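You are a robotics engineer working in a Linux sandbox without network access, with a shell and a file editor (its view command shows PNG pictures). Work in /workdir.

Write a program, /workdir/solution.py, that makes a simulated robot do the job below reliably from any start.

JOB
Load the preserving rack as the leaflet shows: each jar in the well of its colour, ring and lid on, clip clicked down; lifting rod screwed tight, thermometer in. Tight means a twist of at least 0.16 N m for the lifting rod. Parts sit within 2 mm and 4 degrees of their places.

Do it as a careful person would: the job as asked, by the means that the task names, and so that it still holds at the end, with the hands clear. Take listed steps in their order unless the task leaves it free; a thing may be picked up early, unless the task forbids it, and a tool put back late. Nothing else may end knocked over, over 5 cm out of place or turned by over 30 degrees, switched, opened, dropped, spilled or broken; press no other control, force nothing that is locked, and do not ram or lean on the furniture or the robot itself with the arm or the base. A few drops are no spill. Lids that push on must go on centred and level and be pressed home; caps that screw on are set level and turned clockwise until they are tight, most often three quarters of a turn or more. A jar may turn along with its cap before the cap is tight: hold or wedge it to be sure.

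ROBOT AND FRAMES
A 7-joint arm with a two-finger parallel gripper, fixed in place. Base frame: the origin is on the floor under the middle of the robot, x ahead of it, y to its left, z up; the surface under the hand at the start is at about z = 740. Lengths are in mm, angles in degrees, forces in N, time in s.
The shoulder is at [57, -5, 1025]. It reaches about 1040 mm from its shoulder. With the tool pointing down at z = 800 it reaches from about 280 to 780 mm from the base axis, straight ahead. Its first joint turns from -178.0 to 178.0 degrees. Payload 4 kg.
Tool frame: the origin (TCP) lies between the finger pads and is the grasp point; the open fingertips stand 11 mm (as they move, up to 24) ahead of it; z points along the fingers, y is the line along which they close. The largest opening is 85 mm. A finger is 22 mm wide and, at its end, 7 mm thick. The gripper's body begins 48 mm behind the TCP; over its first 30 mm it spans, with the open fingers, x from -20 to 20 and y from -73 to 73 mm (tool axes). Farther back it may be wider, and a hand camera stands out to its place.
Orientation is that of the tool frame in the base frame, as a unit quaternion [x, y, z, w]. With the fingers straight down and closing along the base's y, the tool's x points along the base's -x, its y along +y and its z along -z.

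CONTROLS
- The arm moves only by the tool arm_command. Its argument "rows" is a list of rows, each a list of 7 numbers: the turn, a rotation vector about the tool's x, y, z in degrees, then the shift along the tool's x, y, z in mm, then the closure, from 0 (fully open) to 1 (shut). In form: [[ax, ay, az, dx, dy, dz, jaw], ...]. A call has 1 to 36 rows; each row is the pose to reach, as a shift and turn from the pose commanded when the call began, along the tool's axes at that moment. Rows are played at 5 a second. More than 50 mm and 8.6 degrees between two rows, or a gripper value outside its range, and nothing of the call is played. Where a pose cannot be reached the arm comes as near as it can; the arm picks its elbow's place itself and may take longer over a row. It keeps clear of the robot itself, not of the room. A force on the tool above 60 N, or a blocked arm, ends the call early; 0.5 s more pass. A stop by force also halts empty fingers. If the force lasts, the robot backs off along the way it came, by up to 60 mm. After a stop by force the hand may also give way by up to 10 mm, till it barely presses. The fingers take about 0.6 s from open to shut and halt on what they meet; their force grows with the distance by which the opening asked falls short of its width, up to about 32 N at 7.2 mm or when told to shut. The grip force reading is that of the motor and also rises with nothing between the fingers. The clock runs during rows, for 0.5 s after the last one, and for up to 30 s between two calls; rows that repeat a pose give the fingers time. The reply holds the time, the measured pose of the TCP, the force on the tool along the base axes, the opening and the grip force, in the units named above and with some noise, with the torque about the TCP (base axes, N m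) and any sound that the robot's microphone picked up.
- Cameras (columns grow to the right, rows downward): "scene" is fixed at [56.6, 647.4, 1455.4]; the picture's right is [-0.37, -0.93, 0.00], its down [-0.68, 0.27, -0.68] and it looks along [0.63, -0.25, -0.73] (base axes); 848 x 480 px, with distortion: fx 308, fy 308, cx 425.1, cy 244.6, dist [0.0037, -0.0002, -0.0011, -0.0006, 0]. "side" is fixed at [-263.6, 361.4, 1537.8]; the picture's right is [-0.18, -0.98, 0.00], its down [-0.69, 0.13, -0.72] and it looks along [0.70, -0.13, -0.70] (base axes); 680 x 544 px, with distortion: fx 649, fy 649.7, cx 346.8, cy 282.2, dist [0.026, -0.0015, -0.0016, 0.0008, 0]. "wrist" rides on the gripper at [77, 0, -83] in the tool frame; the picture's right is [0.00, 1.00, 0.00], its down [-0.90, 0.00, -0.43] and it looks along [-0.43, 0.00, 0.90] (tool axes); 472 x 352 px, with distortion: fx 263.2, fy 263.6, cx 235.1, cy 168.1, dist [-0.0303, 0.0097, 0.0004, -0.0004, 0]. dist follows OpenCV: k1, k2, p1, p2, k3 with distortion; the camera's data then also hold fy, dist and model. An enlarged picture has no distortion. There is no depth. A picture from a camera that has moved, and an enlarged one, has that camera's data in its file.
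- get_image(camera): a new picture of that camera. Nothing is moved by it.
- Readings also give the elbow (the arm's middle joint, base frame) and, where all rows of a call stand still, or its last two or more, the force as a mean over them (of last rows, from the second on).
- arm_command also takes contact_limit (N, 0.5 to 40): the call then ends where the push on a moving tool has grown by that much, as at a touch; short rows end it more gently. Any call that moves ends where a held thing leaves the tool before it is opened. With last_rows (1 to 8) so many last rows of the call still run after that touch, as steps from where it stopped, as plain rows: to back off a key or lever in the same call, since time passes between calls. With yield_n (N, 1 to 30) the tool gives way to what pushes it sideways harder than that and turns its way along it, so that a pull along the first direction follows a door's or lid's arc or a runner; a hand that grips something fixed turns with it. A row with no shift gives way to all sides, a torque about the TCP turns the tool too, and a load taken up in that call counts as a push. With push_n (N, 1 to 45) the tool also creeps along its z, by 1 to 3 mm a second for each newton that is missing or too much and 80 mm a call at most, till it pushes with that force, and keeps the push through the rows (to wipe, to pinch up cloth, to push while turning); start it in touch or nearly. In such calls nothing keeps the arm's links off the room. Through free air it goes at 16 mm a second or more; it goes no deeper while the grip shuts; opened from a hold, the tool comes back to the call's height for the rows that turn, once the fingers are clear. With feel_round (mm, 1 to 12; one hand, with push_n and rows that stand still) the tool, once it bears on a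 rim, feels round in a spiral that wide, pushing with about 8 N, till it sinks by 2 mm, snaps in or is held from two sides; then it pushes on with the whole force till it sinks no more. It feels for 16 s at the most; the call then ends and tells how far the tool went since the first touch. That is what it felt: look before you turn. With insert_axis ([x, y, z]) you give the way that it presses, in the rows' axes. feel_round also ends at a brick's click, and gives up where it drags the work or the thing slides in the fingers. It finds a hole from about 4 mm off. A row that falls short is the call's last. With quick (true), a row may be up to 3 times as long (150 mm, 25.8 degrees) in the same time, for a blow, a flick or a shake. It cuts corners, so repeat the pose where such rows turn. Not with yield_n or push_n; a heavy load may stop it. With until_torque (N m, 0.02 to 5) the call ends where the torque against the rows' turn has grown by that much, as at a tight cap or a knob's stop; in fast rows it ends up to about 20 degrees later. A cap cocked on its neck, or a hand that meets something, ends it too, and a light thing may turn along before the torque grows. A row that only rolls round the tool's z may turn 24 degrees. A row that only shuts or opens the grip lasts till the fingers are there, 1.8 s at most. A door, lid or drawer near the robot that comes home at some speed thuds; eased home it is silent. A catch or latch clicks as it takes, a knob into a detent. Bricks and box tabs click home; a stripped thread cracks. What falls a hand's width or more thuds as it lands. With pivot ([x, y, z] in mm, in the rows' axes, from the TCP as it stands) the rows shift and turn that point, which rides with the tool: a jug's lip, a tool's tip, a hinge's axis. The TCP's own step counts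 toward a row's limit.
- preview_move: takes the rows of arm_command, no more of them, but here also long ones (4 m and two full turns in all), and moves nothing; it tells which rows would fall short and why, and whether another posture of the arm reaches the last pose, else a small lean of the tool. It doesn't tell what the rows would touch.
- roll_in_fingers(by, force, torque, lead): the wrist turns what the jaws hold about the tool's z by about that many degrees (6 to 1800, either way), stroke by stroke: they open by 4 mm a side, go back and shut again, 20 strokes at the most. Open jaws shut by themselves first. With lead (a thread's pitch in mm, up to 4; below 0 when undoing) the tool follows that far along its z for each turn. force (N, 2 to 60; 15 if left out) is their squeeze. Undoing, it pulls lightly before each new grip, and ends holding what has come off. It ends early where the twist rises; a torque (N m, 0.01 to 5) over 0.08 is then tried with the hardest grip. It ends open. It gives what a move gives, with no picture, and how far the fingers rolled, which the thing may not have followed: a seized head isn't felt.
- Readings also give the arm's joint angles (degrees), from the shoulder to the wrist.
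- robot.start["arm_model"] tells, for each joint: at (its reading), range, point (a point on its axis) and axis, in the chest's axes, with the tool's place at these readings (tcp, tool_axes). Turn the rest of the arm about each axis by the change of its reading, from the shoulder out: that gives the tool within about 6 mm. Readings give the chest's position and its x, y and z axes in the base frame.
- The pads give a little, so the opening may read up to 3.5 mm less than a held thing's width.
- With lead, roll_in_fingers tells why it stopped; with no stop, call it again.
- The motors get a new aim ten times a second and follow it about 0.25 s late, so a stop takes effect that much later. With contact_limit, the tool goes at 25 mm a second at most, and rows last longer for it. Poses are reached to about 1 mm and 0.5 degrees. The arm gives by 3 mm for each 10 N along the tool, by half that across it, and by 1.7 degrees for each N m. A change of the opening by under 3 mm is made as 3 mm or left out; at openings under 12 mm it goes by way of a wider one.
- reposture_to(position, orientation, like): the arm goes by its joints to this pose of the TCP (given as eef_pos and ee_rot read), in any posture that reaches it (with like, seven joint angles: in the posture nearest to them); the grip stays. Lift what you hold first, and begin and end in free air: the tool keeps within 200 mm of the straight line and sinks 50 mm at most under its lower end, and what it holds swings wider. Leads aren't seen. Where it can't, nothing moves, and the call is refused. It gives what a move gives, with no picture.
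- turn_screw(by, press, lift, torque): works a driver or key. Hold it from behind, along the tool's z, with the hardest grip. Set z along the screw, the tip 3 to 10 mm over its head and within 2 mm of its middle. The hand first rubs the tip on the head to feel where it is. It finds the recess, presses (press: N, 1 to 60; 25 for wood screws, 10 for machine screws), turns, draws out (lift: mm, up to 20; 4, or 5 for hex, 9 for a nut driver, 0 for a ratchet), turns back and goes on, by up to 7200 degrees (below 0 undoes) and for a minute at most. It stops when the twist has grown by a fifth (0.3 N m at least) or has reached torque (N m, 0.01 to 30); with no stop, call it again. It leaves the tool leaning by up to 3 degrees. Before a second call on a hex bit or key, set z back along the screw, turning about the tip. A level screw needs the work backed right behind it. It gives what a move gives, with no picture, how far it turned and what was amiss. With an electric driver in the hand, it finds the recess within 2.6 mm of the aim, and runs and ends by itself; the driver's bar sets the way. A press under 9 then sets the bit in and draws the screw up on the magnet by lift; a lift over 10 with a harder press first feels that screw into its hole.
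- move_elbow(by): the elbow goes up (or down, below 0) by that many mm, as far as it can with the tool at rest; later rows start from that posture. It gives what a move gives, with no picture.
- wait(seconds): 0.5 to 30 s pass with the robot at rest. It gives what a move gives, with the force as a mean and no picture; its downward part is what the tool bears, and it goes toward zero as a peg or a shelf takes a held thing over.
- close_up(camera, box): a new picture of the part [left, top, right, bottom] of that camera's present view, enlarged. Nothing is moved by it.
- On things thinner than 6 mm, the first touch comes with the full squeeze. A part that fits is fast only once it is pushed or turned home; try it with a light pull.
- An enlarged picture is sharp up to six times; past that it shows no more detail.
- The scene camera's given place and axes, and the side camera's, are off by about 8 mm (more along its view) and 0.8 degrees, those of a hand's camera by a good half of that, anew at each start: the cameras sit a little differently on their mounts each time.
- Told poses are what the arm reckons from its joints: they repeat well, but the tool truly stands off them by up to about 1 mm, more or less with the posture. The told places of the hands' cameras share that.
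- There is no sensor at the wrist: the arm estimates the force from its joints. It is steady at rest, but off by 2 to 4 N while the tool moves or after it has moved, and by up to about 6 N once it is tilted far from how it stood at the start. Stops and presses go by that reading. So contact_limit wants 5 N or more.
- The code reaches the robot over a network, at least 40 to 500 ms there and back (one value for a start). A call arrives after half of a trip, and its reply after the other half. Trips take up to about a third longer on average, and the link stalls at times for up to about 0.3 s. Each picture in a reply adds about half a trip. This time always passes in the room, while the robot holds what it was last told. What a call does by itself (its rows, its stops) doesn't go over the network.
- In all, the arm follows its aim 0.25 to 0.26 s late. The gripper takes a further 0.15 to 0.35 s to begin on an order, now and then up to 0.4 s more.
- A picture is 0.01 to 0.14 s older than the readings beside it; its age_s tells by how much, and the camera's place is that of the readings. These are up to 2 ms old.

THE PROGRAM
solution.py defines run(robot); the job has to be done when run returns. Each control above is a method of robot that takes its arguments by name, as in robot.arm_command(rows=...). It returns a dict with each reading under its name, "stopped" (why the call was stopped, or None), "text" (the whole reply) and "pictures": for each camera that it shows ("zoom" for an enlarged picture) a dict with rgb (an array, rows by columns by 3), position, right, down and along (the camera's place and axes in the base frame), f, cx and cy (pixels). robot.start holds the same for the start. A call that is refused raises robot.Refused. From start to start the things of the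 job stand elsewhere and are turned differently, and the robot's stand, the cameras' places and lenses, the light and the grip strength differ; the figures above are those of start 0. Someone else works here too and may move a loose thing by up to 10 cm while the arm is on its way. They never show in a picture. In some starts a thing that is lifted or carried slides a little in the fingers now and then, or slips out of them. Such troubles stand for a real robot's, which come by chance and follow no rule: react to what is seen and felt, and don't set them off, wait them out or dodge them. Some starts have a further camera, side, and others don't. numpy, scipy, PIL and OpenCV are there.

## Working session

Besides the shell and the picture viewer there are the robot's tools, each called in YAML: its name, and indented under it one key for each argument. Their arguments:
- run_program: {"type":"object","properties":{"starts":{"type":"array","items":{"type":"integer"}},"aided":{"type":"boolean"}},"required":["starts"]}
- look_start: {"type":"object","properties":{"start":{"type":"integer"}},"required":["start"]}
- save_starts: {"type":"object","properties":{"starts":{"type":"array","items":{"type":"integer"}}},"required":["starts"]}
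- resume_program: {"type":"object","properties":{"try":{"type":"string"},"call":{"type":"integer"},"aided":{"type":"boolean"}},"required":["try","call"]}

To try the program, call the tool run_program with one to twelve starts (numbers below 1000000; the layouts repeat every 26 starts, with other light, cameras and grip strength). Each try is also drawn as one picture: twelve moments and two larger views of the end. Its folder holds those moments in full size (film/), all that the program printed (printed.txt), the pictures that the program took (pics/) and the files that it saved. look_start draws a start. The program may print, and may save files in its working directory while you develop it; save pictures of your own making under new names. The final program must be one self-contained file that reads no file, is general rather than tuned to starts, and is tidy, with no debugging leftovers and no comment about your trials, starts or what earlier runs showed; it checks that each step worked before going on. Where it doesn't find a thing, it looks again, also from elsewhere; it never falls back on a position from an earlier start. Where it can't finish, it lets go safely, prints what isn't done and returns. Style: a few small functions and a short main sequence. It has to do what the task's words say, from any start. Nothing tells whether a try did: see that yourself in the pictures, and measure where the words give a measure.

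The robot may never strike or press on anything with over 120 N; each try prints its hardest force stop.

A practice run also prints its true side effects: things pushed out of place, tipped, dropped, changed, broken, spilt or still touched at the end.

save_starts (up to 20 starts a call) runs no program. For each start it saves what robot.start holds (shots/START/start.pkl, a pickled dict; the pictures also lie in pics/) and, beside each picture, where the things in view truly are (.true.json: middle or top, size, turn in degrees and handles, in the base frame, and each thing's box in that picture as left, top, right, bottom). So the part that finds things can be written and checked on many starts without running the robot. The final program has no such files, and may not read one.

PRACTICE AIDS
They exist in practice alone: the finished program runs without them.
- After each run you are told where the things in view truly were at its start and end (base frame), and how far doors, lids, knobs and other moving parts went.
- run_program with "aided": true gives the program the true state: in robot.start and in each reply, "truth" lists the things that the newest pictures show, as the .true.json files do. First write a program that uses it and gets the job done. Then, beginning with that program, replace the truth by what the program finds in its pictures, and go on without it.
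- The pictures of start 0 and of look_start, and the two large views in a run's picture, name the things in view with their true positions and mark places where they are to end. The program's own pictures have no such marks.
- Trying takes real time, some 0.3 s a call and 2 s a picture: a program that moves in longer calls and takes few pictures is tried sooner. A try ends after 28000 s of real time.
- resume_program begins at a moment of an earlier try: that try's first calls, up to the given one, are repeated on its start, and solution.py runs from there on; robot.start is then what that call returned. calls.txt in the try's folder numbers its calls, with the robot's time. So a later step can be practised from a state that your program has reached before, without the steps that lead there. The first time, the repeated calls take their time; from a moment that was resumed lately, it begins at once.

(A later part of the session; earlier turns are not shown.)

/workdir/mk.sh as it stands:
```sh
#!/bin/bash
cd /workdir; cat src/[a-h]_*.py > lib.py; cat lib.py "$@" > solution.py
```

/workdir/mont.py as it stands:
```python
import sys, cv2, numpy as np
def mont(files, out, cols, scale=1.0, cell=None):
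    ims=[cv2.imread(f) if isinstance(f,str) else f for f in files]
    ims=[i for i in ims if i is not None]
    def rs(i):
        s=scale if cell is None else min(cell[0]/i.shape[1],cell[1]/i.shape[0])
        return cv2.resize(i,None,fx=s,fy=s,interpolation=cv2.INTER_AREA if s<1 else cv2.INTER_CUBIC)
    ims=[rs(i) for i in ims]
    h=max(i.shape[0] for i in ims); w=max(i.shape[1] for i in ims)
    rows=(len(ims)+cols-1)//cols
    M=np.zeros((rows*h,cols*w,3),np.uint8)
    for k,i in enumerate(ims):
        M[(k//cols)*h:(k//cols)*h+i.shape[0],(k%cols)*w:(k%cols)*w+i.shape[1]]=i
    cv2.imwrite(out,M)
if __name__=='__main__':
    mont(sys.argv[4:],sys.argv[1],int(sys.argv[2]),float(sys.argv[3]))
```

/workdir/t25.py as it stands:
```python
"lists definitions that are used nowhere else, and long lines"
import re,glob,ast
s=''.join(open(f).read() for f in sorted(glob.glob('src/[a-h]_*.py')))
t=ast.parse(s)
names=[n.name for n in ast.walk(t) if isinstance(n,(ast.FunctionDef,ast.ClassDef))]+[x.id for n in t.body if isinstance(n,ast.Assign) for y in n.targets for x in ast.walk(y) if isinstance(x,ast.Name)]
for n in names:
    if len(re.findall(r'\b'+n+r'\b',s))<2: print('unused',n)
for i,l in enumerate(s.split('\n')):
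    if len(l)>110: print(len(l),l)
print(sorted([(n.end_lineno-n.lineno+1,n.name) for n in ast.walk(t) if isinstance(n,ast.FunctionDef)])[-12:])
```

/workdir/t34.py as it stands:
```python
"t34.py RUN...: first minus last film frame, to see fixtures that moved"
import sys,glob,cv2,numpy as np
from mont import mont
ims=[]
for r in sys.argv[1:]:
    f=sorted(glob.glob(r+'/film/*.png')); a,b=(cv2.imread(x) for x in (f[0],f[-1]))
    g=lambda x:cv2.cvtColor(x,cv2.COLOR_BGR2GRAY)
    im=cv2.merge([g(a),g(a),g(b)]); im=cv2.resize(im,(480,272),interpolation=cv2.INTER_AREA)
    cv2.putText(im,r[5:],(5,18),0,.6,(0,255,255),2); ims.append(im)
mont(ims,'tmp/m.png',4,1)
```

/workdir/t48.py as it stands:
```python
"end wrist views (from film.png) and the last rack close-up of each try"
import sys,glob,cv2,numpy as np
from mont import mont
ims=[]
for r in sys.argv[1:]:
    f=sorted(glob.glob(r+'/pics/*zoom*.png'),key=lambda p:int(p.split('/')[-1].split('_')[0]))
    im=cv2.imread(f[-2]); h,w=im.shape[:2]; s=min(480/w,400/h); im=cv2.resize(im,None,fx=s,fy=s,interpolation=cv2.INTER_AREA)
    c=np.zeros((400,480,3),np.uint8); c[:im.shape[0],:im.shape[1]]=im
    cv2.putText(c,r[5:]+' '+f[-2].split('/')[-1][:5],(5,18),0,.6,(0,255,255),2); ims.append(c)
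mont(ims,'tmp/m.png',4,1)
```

View /workdir/tmp/m.png

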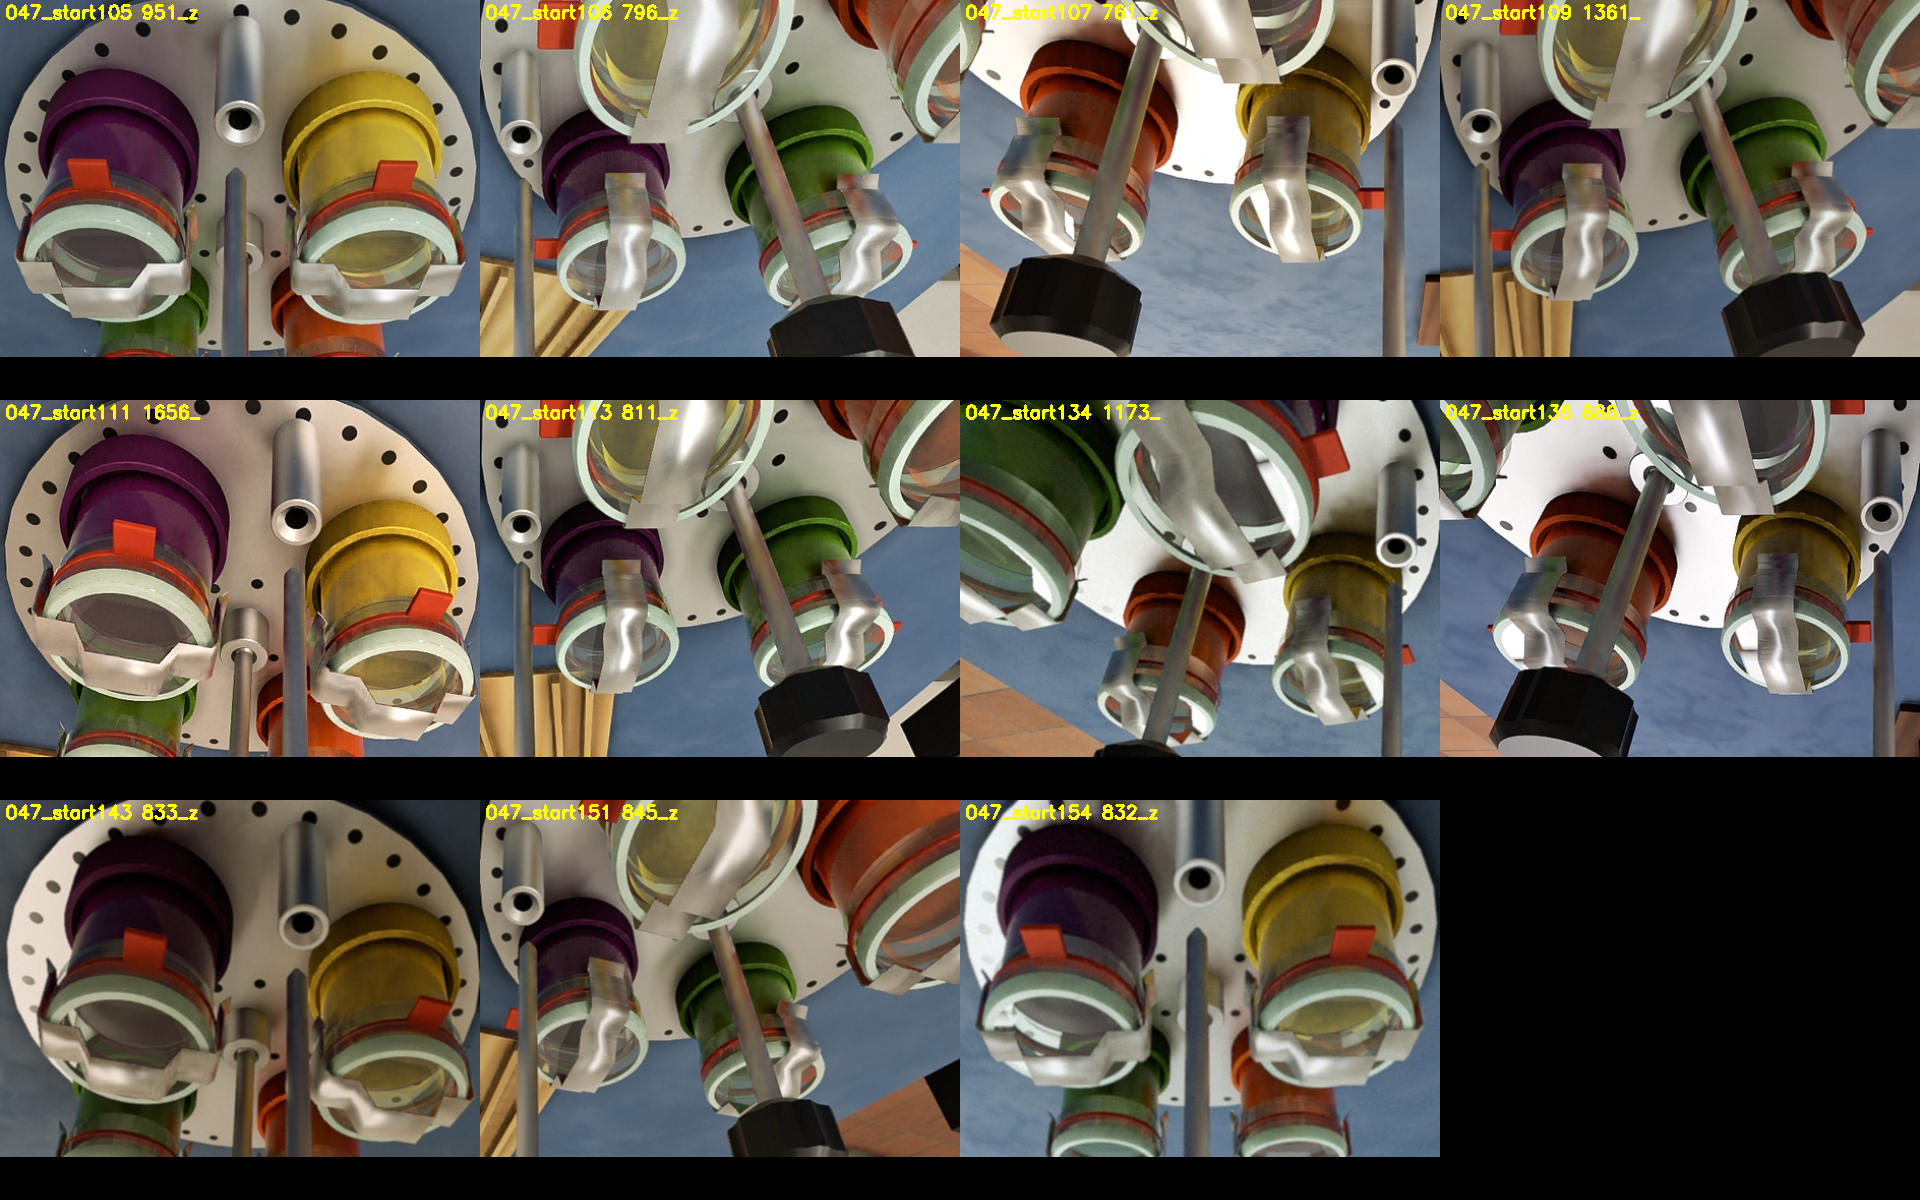

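View /workdir/tmp/m2.png

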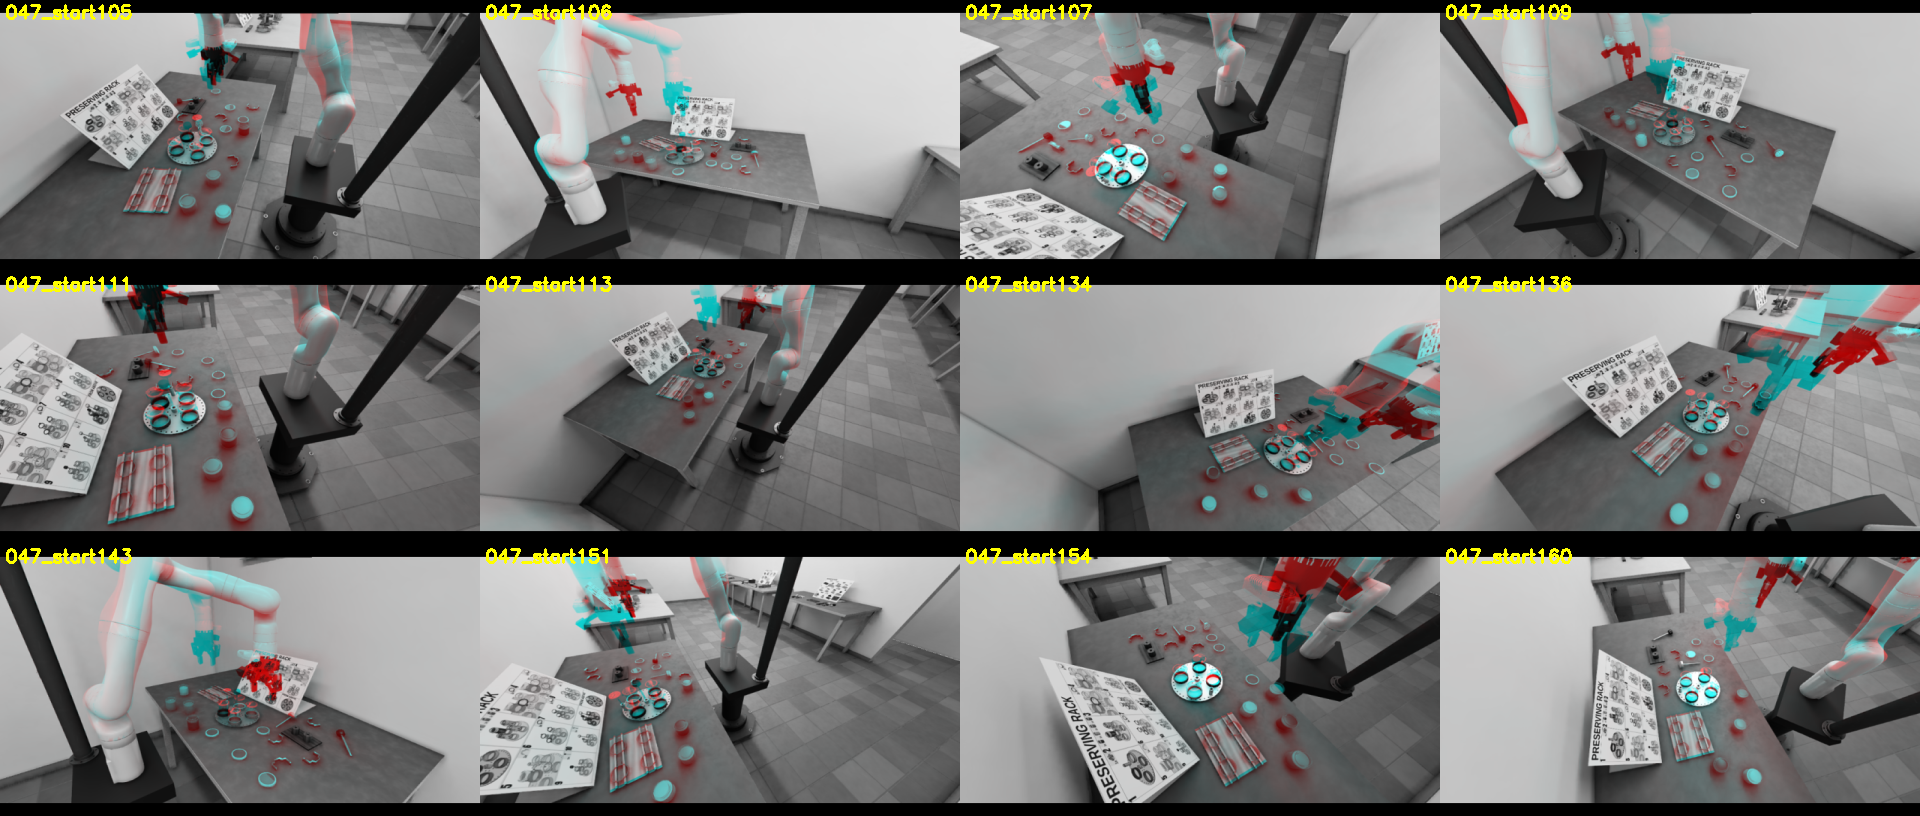

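```bash
cd /workdir && ./mk.sh && python t25.py && awk 'length>110' solution.py | head; python -c "import solution"; cp solution.py solution_v49.py; rm -rf src_v49; cp -r src src_v49
```

```text
unused run
[(17, 'guesses'), (17, 'insert_stick'), (17, 'look_again'), (17, 'screw_tight'), (18, 'add_things'), (19, 'approach'), (19, 'find_rack'), (20, 'slide_ring'), (23, 'edge_offsets'), (23, 'locate'), (23, 'plan'), (24, 'survey')]
```

run_program:
  starts: [114,115,116,118,119,120,121,122,123,124,126,212]

```text
start 114: the program ran to its end; ended at 1615 s after 1018 calls; force stops 0; side effects: none; picture: runs/049_start114/film.png
truly, at the start (base frame, mm): preserving rack middle [500.0, 0.0, 766.0], turned -90.0 degrees; green baby food jar middle [722.0, 304.0, 772.0], turned 89.0 degrees; rubber sealing ring middle [507.0, 352.0, 756.0], turned -9.0 degrees; glass jar lid middle [359.0, -179.0, 746.0], turned 94.0 degrees; orange baby food jar middle [399.0, 242.0, 772.0], turned -82.0 degrees; rubber sealing ring middle [492.0, 258.0, 756.0], turned -9.0 degrees; glass jar lid middle [438.0, -385.0, 746.0], turned -172.0 degrees; yellow baby food jar middle [359.0, 342.0, 772.0], turned -144.0 degrees; rubber sealing ring middle [592.0, 338.0, 756.0], turned -9.0 degrees; glass jar lid middle [488.0, -186.0, 746.0], turned -54.0 degrees; purple baby food jar middle [341.0, 159.0, 772.0], turned 96.0 degrees; rubber sealing ring middle [577.0, 245.0, 756.0], turned -9.0 degrees; glass jar lid middle [658.0, -53.0, 746.0], turned 1.0 degrees; preserving thermometer middle [629.0, -199.0, 752.0], turned -96.0 degrees; spring clip middle [654.0, 115.0, 748.0], turned 45.0 degrees; spring clip middle [579.0, -138.0, 748.0], turned 177.0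 degrees
truly, at the end (base frame, mm): preserving rack middle [500.0, 0.0, 766.0], turned -90.0 degrees; green baby food jar middle [452.0, 46.0, 779.0], turned 74.0 degrees; rubber sealing ring middle [551.0, 46.0, 804.0], turned 91.0 degrees; glass jar lid middle [451.0, -47.0, 811.0], turned 139.0 degrees; orange baby food jar middle [452.0, -47.0, 779.0], turned -143.0 degrees; rubber sealing ring middle [447.0, -47.0, 804.0], turned -90.0 degrees; glass jar lid middle [546.0, 47.0, 811.0], turned -111.0 degrees; yellow baby food jar middle [546.0, -47.0, 779.0], turned -159.0 degrees; rubber sealing ring middle [552.0, -47.0, 804.0], turned 91.0 degrees; glass jar lid middle [452.0, 46.0, 811.0], turned -9.0 degrees; purple baby food jar middle [546.0, 47.0, 779.0], turned 66.0 degrees; rubber sealing ring middle [447.0, 46.0, 804.0], turned -89.0 degrees; glass jar lid middle [546.0, -47.0, 811.0], turned 2.0 degrees; preserving thermometer middle [589.0, 1.0, 803.0], turned -14.0 degrees; spring clip middle [546.0, -47.0, 810.0], turned 90.0 degrees; spring clip middle [546.0, 47.0, 810.0], turned -90.0 degrees

start 115: the program ran to its end; ended at 1449 s after 938 calls; force stops 0; side effects: none; picture: runs/049_start115/film.png
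truly, at the start (base frame, mm): preserving rack middle [434.0, 280.0, 766.0], turned -45.0 degrees; green baby food jar middle [236.0, 308.0, 772.0], turned -51.0 degrees; rubber sealing ring middle [281.0, 568.0, 756.0], turned 41.0 degrees; glass jar lid middle [545.0, 40.0, 746.0], turned -101.0 degrees; orange baby food jar middle [200.0, 397.0, 772.0], turned 3.0 degrees; rubber sealing ring middle [343.0, 496.0, 756.0], turned 41.0 degrees; glass jar lid middle [705.0, -111.0, 746.0], turned 114.0 degrees; yellow baby food jar middle [109.0, 527.0, 772.0], turned -11.0 degrees; rubber sealing ring middle [346.0, 624.0, 756.0], turned 41.0 degrees; glass jar lid middle [522.0, 154.0, 746.0], turned -128.0 degrees; purple baby food jar middle [301.0, 359.0, 772.0], turned -45.0 degrees; rubber sealing ring middle [408.0, 552.0, 756.0], turned 41.0 degrees; glass jar lid middle [780.0, -25.0, 746.0], turned -177.0 degrees; preserving thermometer middle [900.0, 299.0, 752.0], turned 60.0 degrees; spring clip middle [639.0, 12.0, 748.0], turned -153.0 degrees; spring clip middle [667.0, 275.0, 748.0], turned 71.0 degrees
truly, at the end (base frame, mm): preserving rack middle [434.0, 280.0, 766.0], turned -45.0 degrees; green baby food jar middle [367.0, 281.0, 779.0], turned -66.0 degrees; rubber sealing ring middle [504.0, 284.0, 804.0], turned 134.0 degrees; glass jar lid middle [434.0, 213.0, 811.0], turned -42.0 degrees; orange baby food jar middle [433.0, 213.0, 779.0], turned -57.0 degrees; rubber sealing ring middle [363.0, 276.0, 804.0], turned -46.0 degrees; glass jar lid middle [434.0, 347.0, 811.0], turned 174.0 degrees; yellow baby food jar middle [500.0, 280.0, 779.0], turned -27.0 degrees; rubber sealing ring middle [438.0, 351.0, 804.0], turned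 135.0 degrees; glass jar lid middle [367.0, 281.0, 811.0], turned -98.0 degrees; purple baby food jar middle [434.0, 347.0, 779.0], turned -60.0 degrees; rubber sealing ring middle [430.0, 209.0, 804.0], turned -46.0 degrees; glass jar lid middle [499.0, 280.0, 811.0], turned -148.0 degrees; preserving thermometer middle [496.0, 343.0, 803.0], turned -26.0 degrees; spring clip middle [433.0, 213.0, 810.0], turned 135.0 degrees; spring clip middle [434.0, 347.0, 810.0], turned 135.0 degrees
Trouble: the lifting rod does not go in

start 116: the program ran to its end; ended at 1210 s after 736 calls; force stops 0; side effects: none; picture: runs/049_start116/film.png
truly, at the start (base frame, mm): preserving rack middle [436.0, 192.0, 766.0], turned 46.0 degrees; green baby food jar middle [233.0, 345.0, 772.0], turned -55.0 degrees; rubber sealing ring middle [335.0, 482.0, 756.0], turned 44.0 degrees; glass jar lid middle [557.0, -21.0, 746.0], turned -18.0 degrees; orange baby food jar middle [511.0, 360.0, 772.0], turned 97.0 degrees; rubber sealing ring middle [401.0, 414.0, 756.0], turned 44.0 degrees; glass jar lid middle [625.0, -80.0, 746.0], turned -125.0 degrees; yellow baby food jar middle [190.0, 493.0, 772.0], turned -152.0 degrees; rubber sealing ring middle [396.0, 542.0, 756.0], turned 44.0 degrees; glass jar lid middle [632.0, 224.0, 746.0], turned 147.0 degrees; purple baby food jar middle [598.0, 317.0, 772.0], turned 40.0 degrees; rubber sealing ring middle [463.0, 474.0, 756.0], turned 44.0 degrees; glass jar lid middle [738.0, 27.0, 746.0], turned 137.0 degrees; preserving thermometer middle [907.0, 186.0, 752.0], turned 54.0 degrees; spring clip middle [603.0, 36.0, 748.0], turned -63.0 degrees; spring clip middle [530.0, 73.0, 748.0],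 turned 24.0 degrees
truly, at the end (base frame, mm): preserving rack middle [436.0, 192.0, 766.0], turned 46.0 degrees; green baby food jar middle [437.0, 124.0, 779.0], turned -99.0 degrees; rubber sealing ring middle [365.0, 193.0, 804.0], turned -134.0 degrees; glass jar lid middle [502.0, 192.0, 811.0], turned -18.0 degrees; orange baby food jar middle [502.0, 192.0, 779.0], turned 83.0 degrees; rubber sealing ring middle [441.0, 120.0, 804.0], turned 46.0 degrees; glass jar lid middle [437.0, 125.0, 811.0], turned -109.0 degrees; yellow baby food jar middle [435.0, 257.0, 779.0], turned 149.0 degrees; rubber sealing ring middle [430.0, 261.0, 804.0], turned -133.0 degrees; glass jar lid middle [369.0, 189.0, 811.0], turned 148.0 degrees; purple baby food jar middle [369.0, 189.0, 779.0], turned 41.0 degrees; rubber sealing ring middle [506.0, 189.0, 804.0], turned 46.0 degrees; glass jar lid middle [435.0, 257.0, 811.0], turned 168.0 degrees; preserving thermometer middle [374.0, 252.0, 803.0], turned 35.0 degrees; spring clip middle [369.0, 189.0, 810.0], turned 46.0 degrees; spring clip middle [437.0, 124.0, 810.0], turned 46.0 degrees

start 118: the program ran to its end; ended at 1652 s after 873 calls; force stops 0; side effects: none; picture: runs/049_start118/film.png
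truly, at the start (base frame, mm): preserving rack middle [495.0, 354.0, 766.0], turned -45.0 degrees; green baby food jar middle [323.0, 291.0, 772.0], turned 6.0 degrees; rubber sealing ring middle [327.0, 577.0, 756.0], turned 47.0 degrees; glass jar lid middle [501.0, 136.0, 746.0], turned -15.0 degrees; orange baby food jar middle [332.0, 408.0, 772.0], turned -120.0 degrees; rubber sealing ring middle [396.0, 512.0, 756.0], turned 47.0 degrees; glass jar lid middle [546.0, 50.0, 746.0], turned -56.0 degrees; yellow baby food jar middle [214.0, 658.0, 772.0], turned -18.0 degrees; rubber sealing ring middle [386.0, 640.0, 756.0], turned 47.0 degrees; glass jar lid middle [405.0, 212.0, 746.0], turned -30.0 degrees; purple baby food jar middle [253.0, 509.0, 772.0], turned -131.0 degrees; rubber sealing ring middle [455.0, 575.0, 756.0], turned 47.0 degrees; glass jar lid middle [687.0, 106.0, 746.0], turned 77.0 degrees; preserving thermometer middle [889.0, 308.0, 755.0], turned -70.0 degrees; spring clip middle [745.0, 45.0, 748.0], turned 46.0 degrees; spring clip middle [741.0, 393.0, 748.0], turned 135.0 degrees
truly, at the end (base frame, mm): preserving rack middle [495.0, 354.0, 766.0], turned -45.0 degrees; green baby food jar middle [429.0, 353.0, 779.0], turned 6.0 degrees; rubber sealing ring middle [499.0, 425.0, 804.0], turned 136.0 degrees; glass jar lid middle [428.0, 353.0, 811.0], turned 15.0 degrees; orange baby food jar middle [496.0, 288.0, 779.0], turned -171.0 degrees; rubber sealing ring middle [492.0, 284.0, 804.0], turned -45.0 degrees; glass jar lid middle [495.0, 420.0, 811.0], turned -10.0 degrees; yellow baby food jar middle [562.0, 354.0, 779.0], turned -7.0 degrees; rubber sealing ring middle [566.0, 358.0, 804.0], turned 136.0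 degrees; glass jar lid middle [495.0, 287.0, 811.0], turned -16.0 degrees; purple baby food jar middle [495.0, 421.0, 779.0], turned -161.0 degrees; rubber sealing ring middle [425.0, 349.0, 804.0], turned -45.0 degrees; glass jar lid middle [561.0, 355.0, 811.0], turned 92.0 degrees; preserving thermometer middle [558.0, 415.0, 803.0], turned 11.0 degrees; spring clip middle [495.0, 421.0, 810.0], turned -45.0 degrees; spring clip middle [562.0, 354.0, 810.0], turned 135.0 degrees
Trouble: the orange jar did not arrive

start 119: the program ran to its end; ended at 1248 s after 766 calls; force stops 0; side effects: none; picture: runs/049_start119/film.png
truly, at the start (base frame, mm): preserving rack middle [339.0, 291.0, 766.0], turned -40.0 degrees; green baby food jar middle [74.0, 500.0, 772.0], turned -126.0 degrees; rubber sealing ring middle [239.0, 628.0, 756.0], turned 51.0 degrees; glass jar lid middle [474.0, 47.0, 746.0], turned 94.0 degrees; orange baby food jar middle [452.0, 436.0, 772.0], turned -134.0 degrees; rubber sealing ring middle [313.0, 569.0, 756.0], turned 51.0 degrees; glass jar lid middle [620.0, -20.0, 746.0], turned 56.0 degrees; yellow baby food jar middle [97.0, 596.0, 772.0], turned -30.0 degrees; rubber sealing ring middle [293.0, 695.0, 756.0], turned 51.0 degrees; glass jar lid middle [642.0, 194.0, 746.0], turned -127.0 degrees; purple baby food jar middle [435.0, 534.0, 772.0], turned 27.0 degrees; rubber sealing ring middle [367.0, 636.0, 756.0], turned 51.0 degrees; glass jar lid middle [738.0, 122.0, 746.0], turned 73.0 degrees; preserving thermometer middle [506.0, 175.0, 752.0], turned -174.0 degrees; spring clip middle [657.0, 66.0, 748.0], turned -175.0 degrees; spring clip middle [553.0, 324.0, 748.0], turned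 30.0 degrees
truly, at the end (base frame, mm): preserving rack middle [339.0, 291.0, 766.0], turned -40.0 degrees; green baby food jar middle [273.0, 284.0, 779.0], turned -164.0 degrees; rubber sealing ring middle [408.0, 301.0, 804.0], turned 140.0 degrees; glass jar lid middle [346.0, 224.0, 811.0], turned 129.0 degrees; orange baby food jar middle [346.0, 224.0, 779.0], turned -159.0 degrees; rubber sealing ring middle [342.0, 220.0, 804.0], turned -39.0 degrees; glass jar lid middle [274.0, 284.0, 811.0], turned 107.0 degrees; yellow baby food jar middle [405.0, 297.0, 779.0], turned -40.0 degrees; rubber sealing ring middle [337.0, 360.0, 804.0], turned 140.0 degrees; glass jar lid middle [333.0, 356.0, 811.0], turned -90.0 degrees; purple baby food jar middle [333.0, 356.0, 779.0], turned 17.0 degrees; rubber sealing ring middle [270.0, 280.0, 804.0], turned -39.0 degrees; glass jar lid middle [404.0, 296.0, 811.0], turned 108.0 degrees; preserving thermometer middle [397.0, 359.0, 803.0], turned -103.0 degrees; spring clip middle [273.0, 284.0, 810.0], turned -40.0 degrees; spring clip middle [346.0, 224.0, 810.0], turned -40.0 degrees

start 120: the program ran to its end; ended at 1223 s after 778 calls; force stops 0; side effects: none; picture: runs/049_start120/film.png
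truly, at the start (base frame, mm): preserving rack middle [566.0, 283.0, 766.0], turned -45.0 degrees; green baby food jar middle [393.0, 349.0, 772.0], turned 10.0 degrees; rubber sealing ring middle [382.0, 534.0, 756.0], turned 35.0 degrees; glass jar lid middle [551.0, 74.0, 746.0], turned -17.0 degrees; orange baby food jar middle [354.0, 254.0, 772.0], turned 57.0 degrees; rubber sealing ring middle [437.0, 456.0, 756.0], turned 35.0 degrees; glass jar lid middle [652.0, 134.0, 746.0], turned -135.0 degrees; yellow baby food jar middle [251.0, 400.0, 772.0], turned 102.0 degrees; rubber sealing ring middle [453.0, 583.0, 756.0], turned 35.0 degrees; glass jar lid middle [857.0, 22.0, 746.0], turned 43.0 degrees; purple baby food jar middle [415.0, 195.0, 772.0], turned -154.0 degrees; rubber sealing ring middle [507.0, 505.0, 756.0], turned 35.0 degrees; glass jar lid middle [758.0, 45.0, 746.0], turned 177.0 degrees; preserving thermometer middle [903.0, 234.0, 756.0], turned -109.0 degrees; spring clip middle [794.0, 125.0, 748.0], turned -28.0 degrees; spring clip middle [678.0, -24.0, 748.0], turned 16.0 degrees
truly, at the end (base frame, mm): preserving rack middle [566.0, 283.0, 766.0], turned -45.0 degrees; green baby food jar middle [498.0, 283.0, 779.0], turned -5.0 degrees; rubber sealing ring middle [569.0, 354.0, 804.0], turned 135.0 degrees; glass jar lid middle [564.0, 216.0, 811.0], turned -2.0 degrees; orange baby food jar middle [565.0, 217.0, 779.0], turned 26.0 degrees; rubber sealing ring middle [561.0, 213.0, 804.0], turned -45.0 degrees; glass jar lid middle [498.0, 283.0, 811.0], turned -120.0 degrees; yellow baby food jar middle [632.0, 282.0, 779.0], turned 118.0 degrees; rubber sealing ring middle [636.0, 286.0, 804.0], turned 135.0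 degrees; glass jar lid middle [632.0, 282.0, 811.0], turned 73.0 degrees; purple baby food jar middle [565.0, 349.0, 779.0], turned -138.0 degrees; rubber sealing ring middle [494.0, 279.0, 804.0], turned -44.0 degrees; glass jar lid middle [565.0, 350.0, 811.0], turned -153.0 degrees; preserving thermometer middle [629.0, 344.0, 803.0], turned 79.0 degrees; spring clip middle [565.0, 217.0, 810.0], turned -45.0 degrees; spring clip middle [498.0, 283.0, 810.0], turned 135.0 degrees

start 121: the program ran to its end; ended at 1662 s after 1042 calls; force stops 0; side effects: none; picture: runs/049_start121/film.png
truly, at the start (base frame, mm): preserving rack middle [519.0, -163.0, 766.0], turned -89.0 degrees; green baby food jar middle [390.0, 107.0, 772.0], turned 86.0 degrees; rubber sealing ring middle [530.0, 107.0, 756.0], turned 1.0 degrees; glass jar lid middle [357.0, -549.0, 746.0], turned 82.0 degrees; orange baby food jar middle [340.0, 22.0, 772.0], turned 69.0 degrees; rubber sealing ring middle [532.0, 12.0, 756.0], turned 1.0 degrees; glass jar lid middle [293.0, -295.0, 746.0], turned 115.0 degrees; yellow baby food jar middle [459.0, 228.0, 772.0], turned 72.0 degrees; rubber sealing ring middle [616.0, 109.0, 756.0], turned 1.0 degrees; glass jar lid middle [469.0, -608.0, 746.0], turned 162.0 degrees; purple baby food jar middle [748.0, 136.0, 772.0], turned 130.0 degrees; rubber sealing ring middle [618.0, 14.0, 756.0], turned 1.0 degrees; glass jar lid middle [612.0, -359.0, 746.0], turned -87.0 degrees; preserving thermometer middle [674.0, -621.0, 752.0], turned -10.0 degrees; spring clip middle [345.0, -79.0, 748.0], turned -53.0 degrees; spring clip middle [559.0, -498.0, 748.0], turned 118.0 degrees
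truly, at the end (base frame, mm): preserving rack middle [519.0, -163.0, 766.0], turned -89.0 degrees; green baby food jar middle [473.0, -117.0, 779.0], turned 57.0 degrees; rubber sealing ring middle [573.0, -115.0, 804.0], turned 90.0 degrees; glass jar lid middle [472.0, -117.0, 811.0], turned 143.0 degrees; orange baby food jar middle [472.0, -210.0, 779.0], turned 40.0 degrees; rubber sealing ring middle [466.0, -210.0, 804.0], turned -90.0 degrees; glass jar lid middle [472.0, -209.0, 811.0], turned 158.0 degrees; yellow baby food jar middle [567.0, -209.0, 779.0], turned 72.0 degrees; rubber sealing ring middle [573.0, -209.0, 804.0], turned 90.0 degrees; glass jar lid middle [567.0, -208.0, 811.0], turned -153.0 degrees; purple baby food jar middle [567.0, -116.0, 779.0], turned 100.0 degrees; rubber sealing ring middle [466.0, -117.0, 804.0], turned -89.0 degrees; glass jar lid middle [567.0, -116.0, 811.0], turned -56.0 degrees; preserving thermometer middle [607.0, -161.0, 803.0], turned 147.0 degrees; spring clip middle [473.0, -117.0, 810.0], turned -90.0 degrees; spring clip middle [567.0, -209.0, 810.0], turned 90.0 degrees
Trouble: the clip did not arrive

start 122: the program ran to its end; ended at 1227 s after 769 calls; force stops 0; side effects: none; picture: runs/049_start122/film.png
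truly, at the start (base frame, mm): preserving rack middle [569.0, 201.0, 766.0], turned -50.0 degrees; green baby food jar middle [270.0, 426.0, 772.0], turned 172.0 degrees; rubber sealing ring middle [424.0, 453.0, 756.0], turned 44.0 degrees; glass jar lid middle [380.0, 155.0, 746.0], turned 22.0 degrees; orange baby food jar middle [196.0, 372.0, 772.0], turned -70.0 degrees; rubber sealing ring middle [490.0, 385.0, 756.0], turned 44.0 degrees; glass jar lid middle [816.0, -48.0, 746.0], turned 160.0 degrees; yellow baby food jar middle [253.0, 280.0, 772.0], turned 132.0 degrees; rubber sealing ring middle [486.0, 513.0, 756.0], turned 44.0 degrees; glass jar lid middle [600.0, -28.0, 746.0], turned -20.0 degrees; purple baby food jar middle [368.0, 295.0, 772.0], turned -140.0 degrees; rubber sealing ring middle [552.0, 445.0, 756.0], turned 44.0 degrees; glass jar lid middle [443.0, 77.0, 746.0], turned 8.0 degrees; preserving thermometer middle [720.0, -115.0, 752.0], turned 5.0 degrees; spring clip middle [731.0, 270.0, 748.0], turned -67.0 degrees; spring clip middle [883.0, 12.0, 748.0], turned -36.0 degrees
truly, at the end (base frame, mm): preserving rack middle [569.0, 201.0, 766.0], turned -50.0 degrees; green baby food jar middle [502.0, 207.0, 779.0], turned 138.0 degrees; rubber sealing ring middle [640.0, 199.0, 804.0], turned 130.0 degrees; glass jar lid middle [563.0, 134.0, 811.0], turned 18.0 degrees; orange baby food jar middle [563.0, 135.0, 779.0], turned -135.0 degrees; rubber sealing ring middle [559.0, 131.0, 804.0], turned -50.0 degrees; glass jar lid middle [635.0, 195.0, 811.0], turned -176.0 degrees; yellow baby food jar middle [636.0, 196.0, 779.0], turned 142.0 degrees; rubber sealing ring middle [578.0, 270.0, 804.0], turned 131.0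 degrees; glass jar lid middle [573.0, 266.0, 811.0], turned 20.0 degrees; purple baby food jar middle [574.0, 267.0, 779.0], turned -146.0 degrees; rubber sealing ring middle [498.0, 203.0, 804.0], turned -50.0 degrees; glass jar lid middle [502.0, 207.0, 811.0], turned 34.0 degrees; preserving thermometer middle [637.0, 257.0, 803.0], turned 35.0 degrees; spring clip middle [636.0, 196.0, 810.0], turned 130.0 degrees; spring clip middle [502.0, 207.0, 810.0], turned 130.0 degrees

start 123: the program ran to its end; ended at 1794 s after 1068 calls; force stops 0; side effects: none; picture: runs/049_start123/film.png
truly, at the start (base frame, mm): preserving rack middle [460.0, 232.0, 766.0], turned -91.0 degrees; green baby food jar middle [362.0, 705.0, 772.0], turned -72.0 degrees; rubber sealing ring middle [465.0, 522.0, 756.0], turned 0.0 degrees; glass jar lid middle [286.0, 142.0, 746.0], turned -155.0 degrees; orange baby food jar middle [286.0, 396.0, 772.0], turned 87.0 degrees; rubber sealing ring middle [465.0, 427.0, 756.0], turned 0.0 degrees; glass jar lid middle [302.0, 27.0, 746.0], turned -95.0 degrees; yellow baby food jar middle [372.0, 530.0, 772.0], turned -4.0 degrees; rubber sealing ring middle [551.0, 521.0, 756.0], turned 0.0 degrees; glass jar lid middle [518.0, 80.0, 746.0], turned 179.0 degrees; purple baby food jar middle [370.0, 443.0, 772.0], turned 156.0 degrees; rubber sealing ring middle [551.0, 426.0, 756.0], turned 0.0 degrees; glass jar lid middle [483.0, -58.0, 746.0], turned 81.0 degrees; preserving thermometer middle [421.0, -164.0, 752.0], turned -102.0 degrees; spring clip middle [274.0, -157.0, 748.0], turned -69.0 degrees; spring clip middle [281.0, 301.0, 748.0], turned -152.0 degrees
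truly, at the end (base frame, mm): preserving rack middle [460.0, 232.0, 766.0], turned -91.0 degrees; green baby food jar middle [414.0, 278.0, 779.0], turned -102.0 degrees; rubber sealing ring middle [513.0, 277.0, 804.0], turned 90.0 degrees; glass jar lid middle [412.0, 183.0, 811.0], turned -155.0 degrees; orange baby food jar middle [412.0, 184.0, 779.0], turned 57.0 degrees; rubber sealing ring middle [408.0, 278.0, 804.0], turned -90.0 degrees; glass jar lid middle [507.0, 183.0, 811.0], turned -140.0 degrees; yellow baby food jar middle [507.0, 184.0, 779.0], turned -25.0 degrees; rubber sealing ring middle [512.0, 184.0, 804.0], turned 90.0 degrees; glass jar lid middle [507.0, 277.0, 811.0], turned -136.0 degrees; purple baby food jar middle [508.0, 277.0, 779.0], turned 97.0 degrees; rubber sealing ring middle [406.0, 184.0, 804.0], turned -90.0 degrees; glass jar lid middle [414.0, 277.0, 811.0], turned 140.0 degrees; preserving thermometer middle [549.0, 230.0, 803.0], turned -139.0 degrees; spring clip middle [414.0, 278.0, 810.0], turned -91.0 degrees; spring clip middle [412.0, 184.0, 810.0], turned 90.0 degrees
Trouble: the yellow jar did not come up
Trouble: the clip did not come up

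start 124: the program ran to its end; ended at 1409 s after 782 calls; force stops 0; side effects: none; picture: runs/049_start124/film.png
truly, at the start (base frame, mm): preserving rack middle [496.0, -213.0, 766.0], turned -90.0 degrees; green baby food jar middle [361.0, -24.0, 772.0], turned 97.0 degrees; rubber sealing ring middle [539.0, 51.0, 756.0], turned 0.0 degrees; glass jar lid middle [554.0, -597.0, 746.0], turned 85.0 degrees; orange baby food jar middle [336.0, -254.0, 772.0], turned -2.0 degrees; rubber sealing ring middle [539.0, -44.0, 756.0], turned 0.0 degrees; glass jar lid middle [361.0, -605.0, 746.0], turned -95.0 degrees; yellow baby food jar middle [509.0, 189.0, 772.0], turned 168.0 degrees; rubber sealing ring middle [625.0, 51.0, 756.0], turned 0.0 degrees; glass jar lid middle [319.0, -125.0, 746.0], turned -145.0 degrees; purple baby food jar middle [409.0, 121.0, 772.0], turned 89.0 degrees; rubber sealing ring middle [625.0, -44.0, 756.0], turned 0.0 degrees; glass jar lid middle [335.0, -366.0, 746.0], turned 78.0 degrees; preserving thermometer middle [522.0, -613.0, 752.0], turned 174.0 degrees; spring clip middle [735.0, -478.0, 748.0], turned 88.0 degrees; spring clip middle [559.0, -490.0, 748.0], turned 9.0 degrees
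truly, at the end (base frame, mm): preserving rack middle [496.0, -213.0, 766.0], turned -90.0 degrees; green baby food jar middle [448.0, -166.0, 779.0], turned 82.0 degrees; rubber sealing ring middle [548.0, -261.0, 804.0], turned 90.0 degrees; glass jar lid middle [542.0, -261.0, 811.0], turned 100.0 degrees; orange baby food jar middle [449.0, -260.0, 779.0], turned 13.0 degrees; rubber sealing ring middle [443.0, -165.0, 804.0], turned -89.0 degrees; glass jar lid middle [542.0, -167.0, 811.0], turned -50.0 degrees; yellow baby food jar middle [542.0, -261.0, 779.0], turned 168.0 degrees; rubber sealing ring middle [548.0, -166.0, 804.0], turned 89.0 degrees; glass jar lid middle [448.0, -260.0, 811.0], turned -130.0 degrees; purple baby food jar middle [543.0, -167.0, 779.0], turned 59.0 degrees; rubber sealing ring middle [443.0, -260.0, 804.0], turned -90.0 degrees; glass jar lid middle [448.0, -166.0, 811.0], turned 122.0 degrees; preserving thermometer middle [583.0, -215.0, 803.0], turned -64.0 degrees; spring clip middle [542.0, -261.0, 810.0], turned 90.0 degrees; spring clip middle [543.0, -167.0, 810.0], turned -90.0 degrees

start 126: the program ran to its end; ended at 1244 s after 835 calls; force stops 0; side effects: none; picture: runs/049_start126/film.png
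truly, at the start (base frame, mm): preserving rack middle [500.0, -200.0, 766.0], turned -90.0 degrees; green baby food jar middle [381.0, 185.0, 772.0], turned 127.0 degrees; rubber sealing ring middle [534.0, 132.0, 756.0], turned 5.0 degrees; glass jar lid middle [385.0, -372.0, 746.0], turned -76.0 degrees; orange baby food jar middle [321.0, -33.0, 772.0], turned 93.0 degrees; rubber sealing ring middle [542.0, 37.0, 756.0], turned 5.0 degrees; glass jar lid middle [379.0, -554.0, 746.0], turned 17.0 degrees; yellow baby food jar middle [331.0, -152.0, 772.0], turned -147.0 degrees; rubber sealing ring middle [619.0, 139.0, 756.0], turned 5.0 degrees; glass jar lid middle [553.0, -596.0, 746.0], turned -49.0 degrees; purple baby food jar middle [370.0, 54.0, 772.0], turned -111.0 degrees; rubber sealing ring middle [628.0, 45.0, 756.0], turned 5.0 degrees; glass jar lid middle [448.0, -464.0, 746.0], turned 75.0 degrees; preserving thermometer middle [652.0, -135.0, 752.0], turned 179.0 degrees; spring clip middle [519.0, -360.0, 759.0], turned -91.0 degrees; spring clip middle [586.0, -355.0, 748.0], turned -52.0 degrees
truly, at the end (base frame, mm): preserving rack middle [500.0, -200.0, 766.0], turned -90.0 degrees; green baby food jar middle [453.0, -152.0, 779.0], turned 82.0 degrees; rubber sealing ring middle [553.0, -153.0, 804.0], turned 90.0 degrees; glass jar lid middle [453.0, -248.0, 811.0], turned -46.0 degrees; orange baby food jar middle [454.0, -247.0, 779.0], turned 63.0 degrees; rubber sealing ring middle [448.0, -247.0, 804.0], turned -90.0 degrees; glass jar lid middle [547.0, -152.0, 811.0], turned 62.0 degrees; yellow baby food jar middle [548.0, -246.0, 779.0], turned -87.0 degrees; rubber sealing ring middle [553.0, -246.0, 804.0],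 turned 90.0 degrees; glass jar lid middle [548.0, -247.0, 811.0], turned -35.0 degrees; purple baby food jar middle [548.0, -152.0, 779.0], turned -115.0 degrees; rubber sealing ring middle [448.0, -152.0, 804.0], turned -90.0 degrees; glass jar lid middle [453.0, -152.0, 811.0], turned 120.0 degrees; preserving thermometer middle [588.0, -199.0, 803.0], turned 179.0 degrees; spring clip middle [454.0, -247.0, 810.0], turned -90.0 degrees; spring clip middle [453.0, -152.0, 810.0], turned 90.0 degrees
Trouble: the fingers missed the purple jar

start 212: the program ran to its end; ended at 1422 s after 909 calls; force stops 0; side effects: none; picture: runs/049_start212/film.png
truly, at the start (base frame, mm): preserving rack middle [530.0, 247.0, 766.0], turned -45.0 degrees; green baby food jar middle [337.0, 200.0, 772.0], turned 13.0 degrees; rubber sealing ring middle [389.0, 486.0, 756.0], turned 44.0 degrees; glass jar lid middle [670.0, 60.0, 746.0], turned -119.0 degrees; orange baby food jar middle [294.0, 351.0, 772.0], turned 77.0 degrees; rubber sealing ring middle [455.0, 417.0, 756.0], turned 44.0 degrees; glass jar lid middle [577.0, -110.0, 746.0], turned -109.0 degrees; yellow baby food jar middle [187.0, 517.0, 772.0], turned 160.0 degrees; rubber sealing ring middle [451.0, 545.0, 756.0], turned 44.0 degrees; glass jar lid middle [570.0, 41.0, 746.0], turned 119.0 degrees; purple baby food jar middle [300.0, 537.0, 772.0], turned -131.0 degrees; rubber sealing ring middle [517.0, 477.0, 756.0], turned 44.0 degrees; glass jar lid middle [691.0, -47.0, 746.0], turned 152.0 degrees; preserving thermometer middle [636.0, 127.0, 752.0], turned 133.0 degrees; spring clip middle [742.0, 96.0, 748.0], turned -34.0 degrees; spring clip middle [739.0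, 234.0, 748.0], turned 161.0 degrees
truly, at the end (base frame, mm): preserving rack middle [530.0, 247.0, 766.0], turned -45.0 degrees; green baby food jar middle [463.0, 247.0, 779.0], turned 13.0 degrees; rubber sealing ring middle [534.0, 318.0, 804.0], turned 135.0 degrees; glass jar lid middle [530.0, 315.0, 811.0], turned -90.0 degrees; orange baby food jar middle [529.0, 181.0, 779.0], turned 32.0 degrees; rubber sealing ring middle [526.0, 177.0, 804.0], turned -45.0 degrees; glass jar lid middle [463.0, 247.0, 811.0], turned -49.0 degrees; yellow baby food jar middle [596.0, 247.0, 779.0], turned 174.0 degrees; rubber sealing ring middle [600.0, 250.0, 804.0], turned 135.0 degrees; glass jar lid middle [529.0, 181.0, 811.0], turned 149.0 degrees; purple baby food jar middle [531.0, 314.0, 779.0], turned -161.0 degrees; rubber sealing ring middle [459.0, 243.0, 804.0], turned -46.0 degrees; glass jar lid middle [596.0, 247.0, 811.0], turned -178.0 degrees; preserving thermometer middle [593.0, 309.0, 803.0], turned 19.0 degrees; spring clip middle [529.0, 181.0, 810.0], turned -45.0 degrees; spring clip middle [531.0, 314.0, 810.0], turned 134.0 degrees
```

```bash
cd /workdir; python t34.py runs/049_start* && cp tmp/m.png tmp/m2.png && python t48.py runs/049_start*; for d in runs/049_start*; do echo $d rolls $(grep -c roll_in $d/calls.txt) $(cmp $d/solution.py solution.py && echo same); done
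```

```text
runs/049_start114 rolls 3 same
runs/049_start115 rolls 3 same
runs/049_start116 rolls 3 same
runs/049_start118 rolls 3 same
runs/049_start119 rolls 3 same
runs/049_start120 rolls 3 same
runs/049_start121 rolls 3 same
runs/049_start122 rolls 3 same
runs/049_start123 rolls 3 same
runs/049_start124 rolls 3 same
runs/049_start126 rolls 3 same
runs/049_start212 rolls 3 same
```

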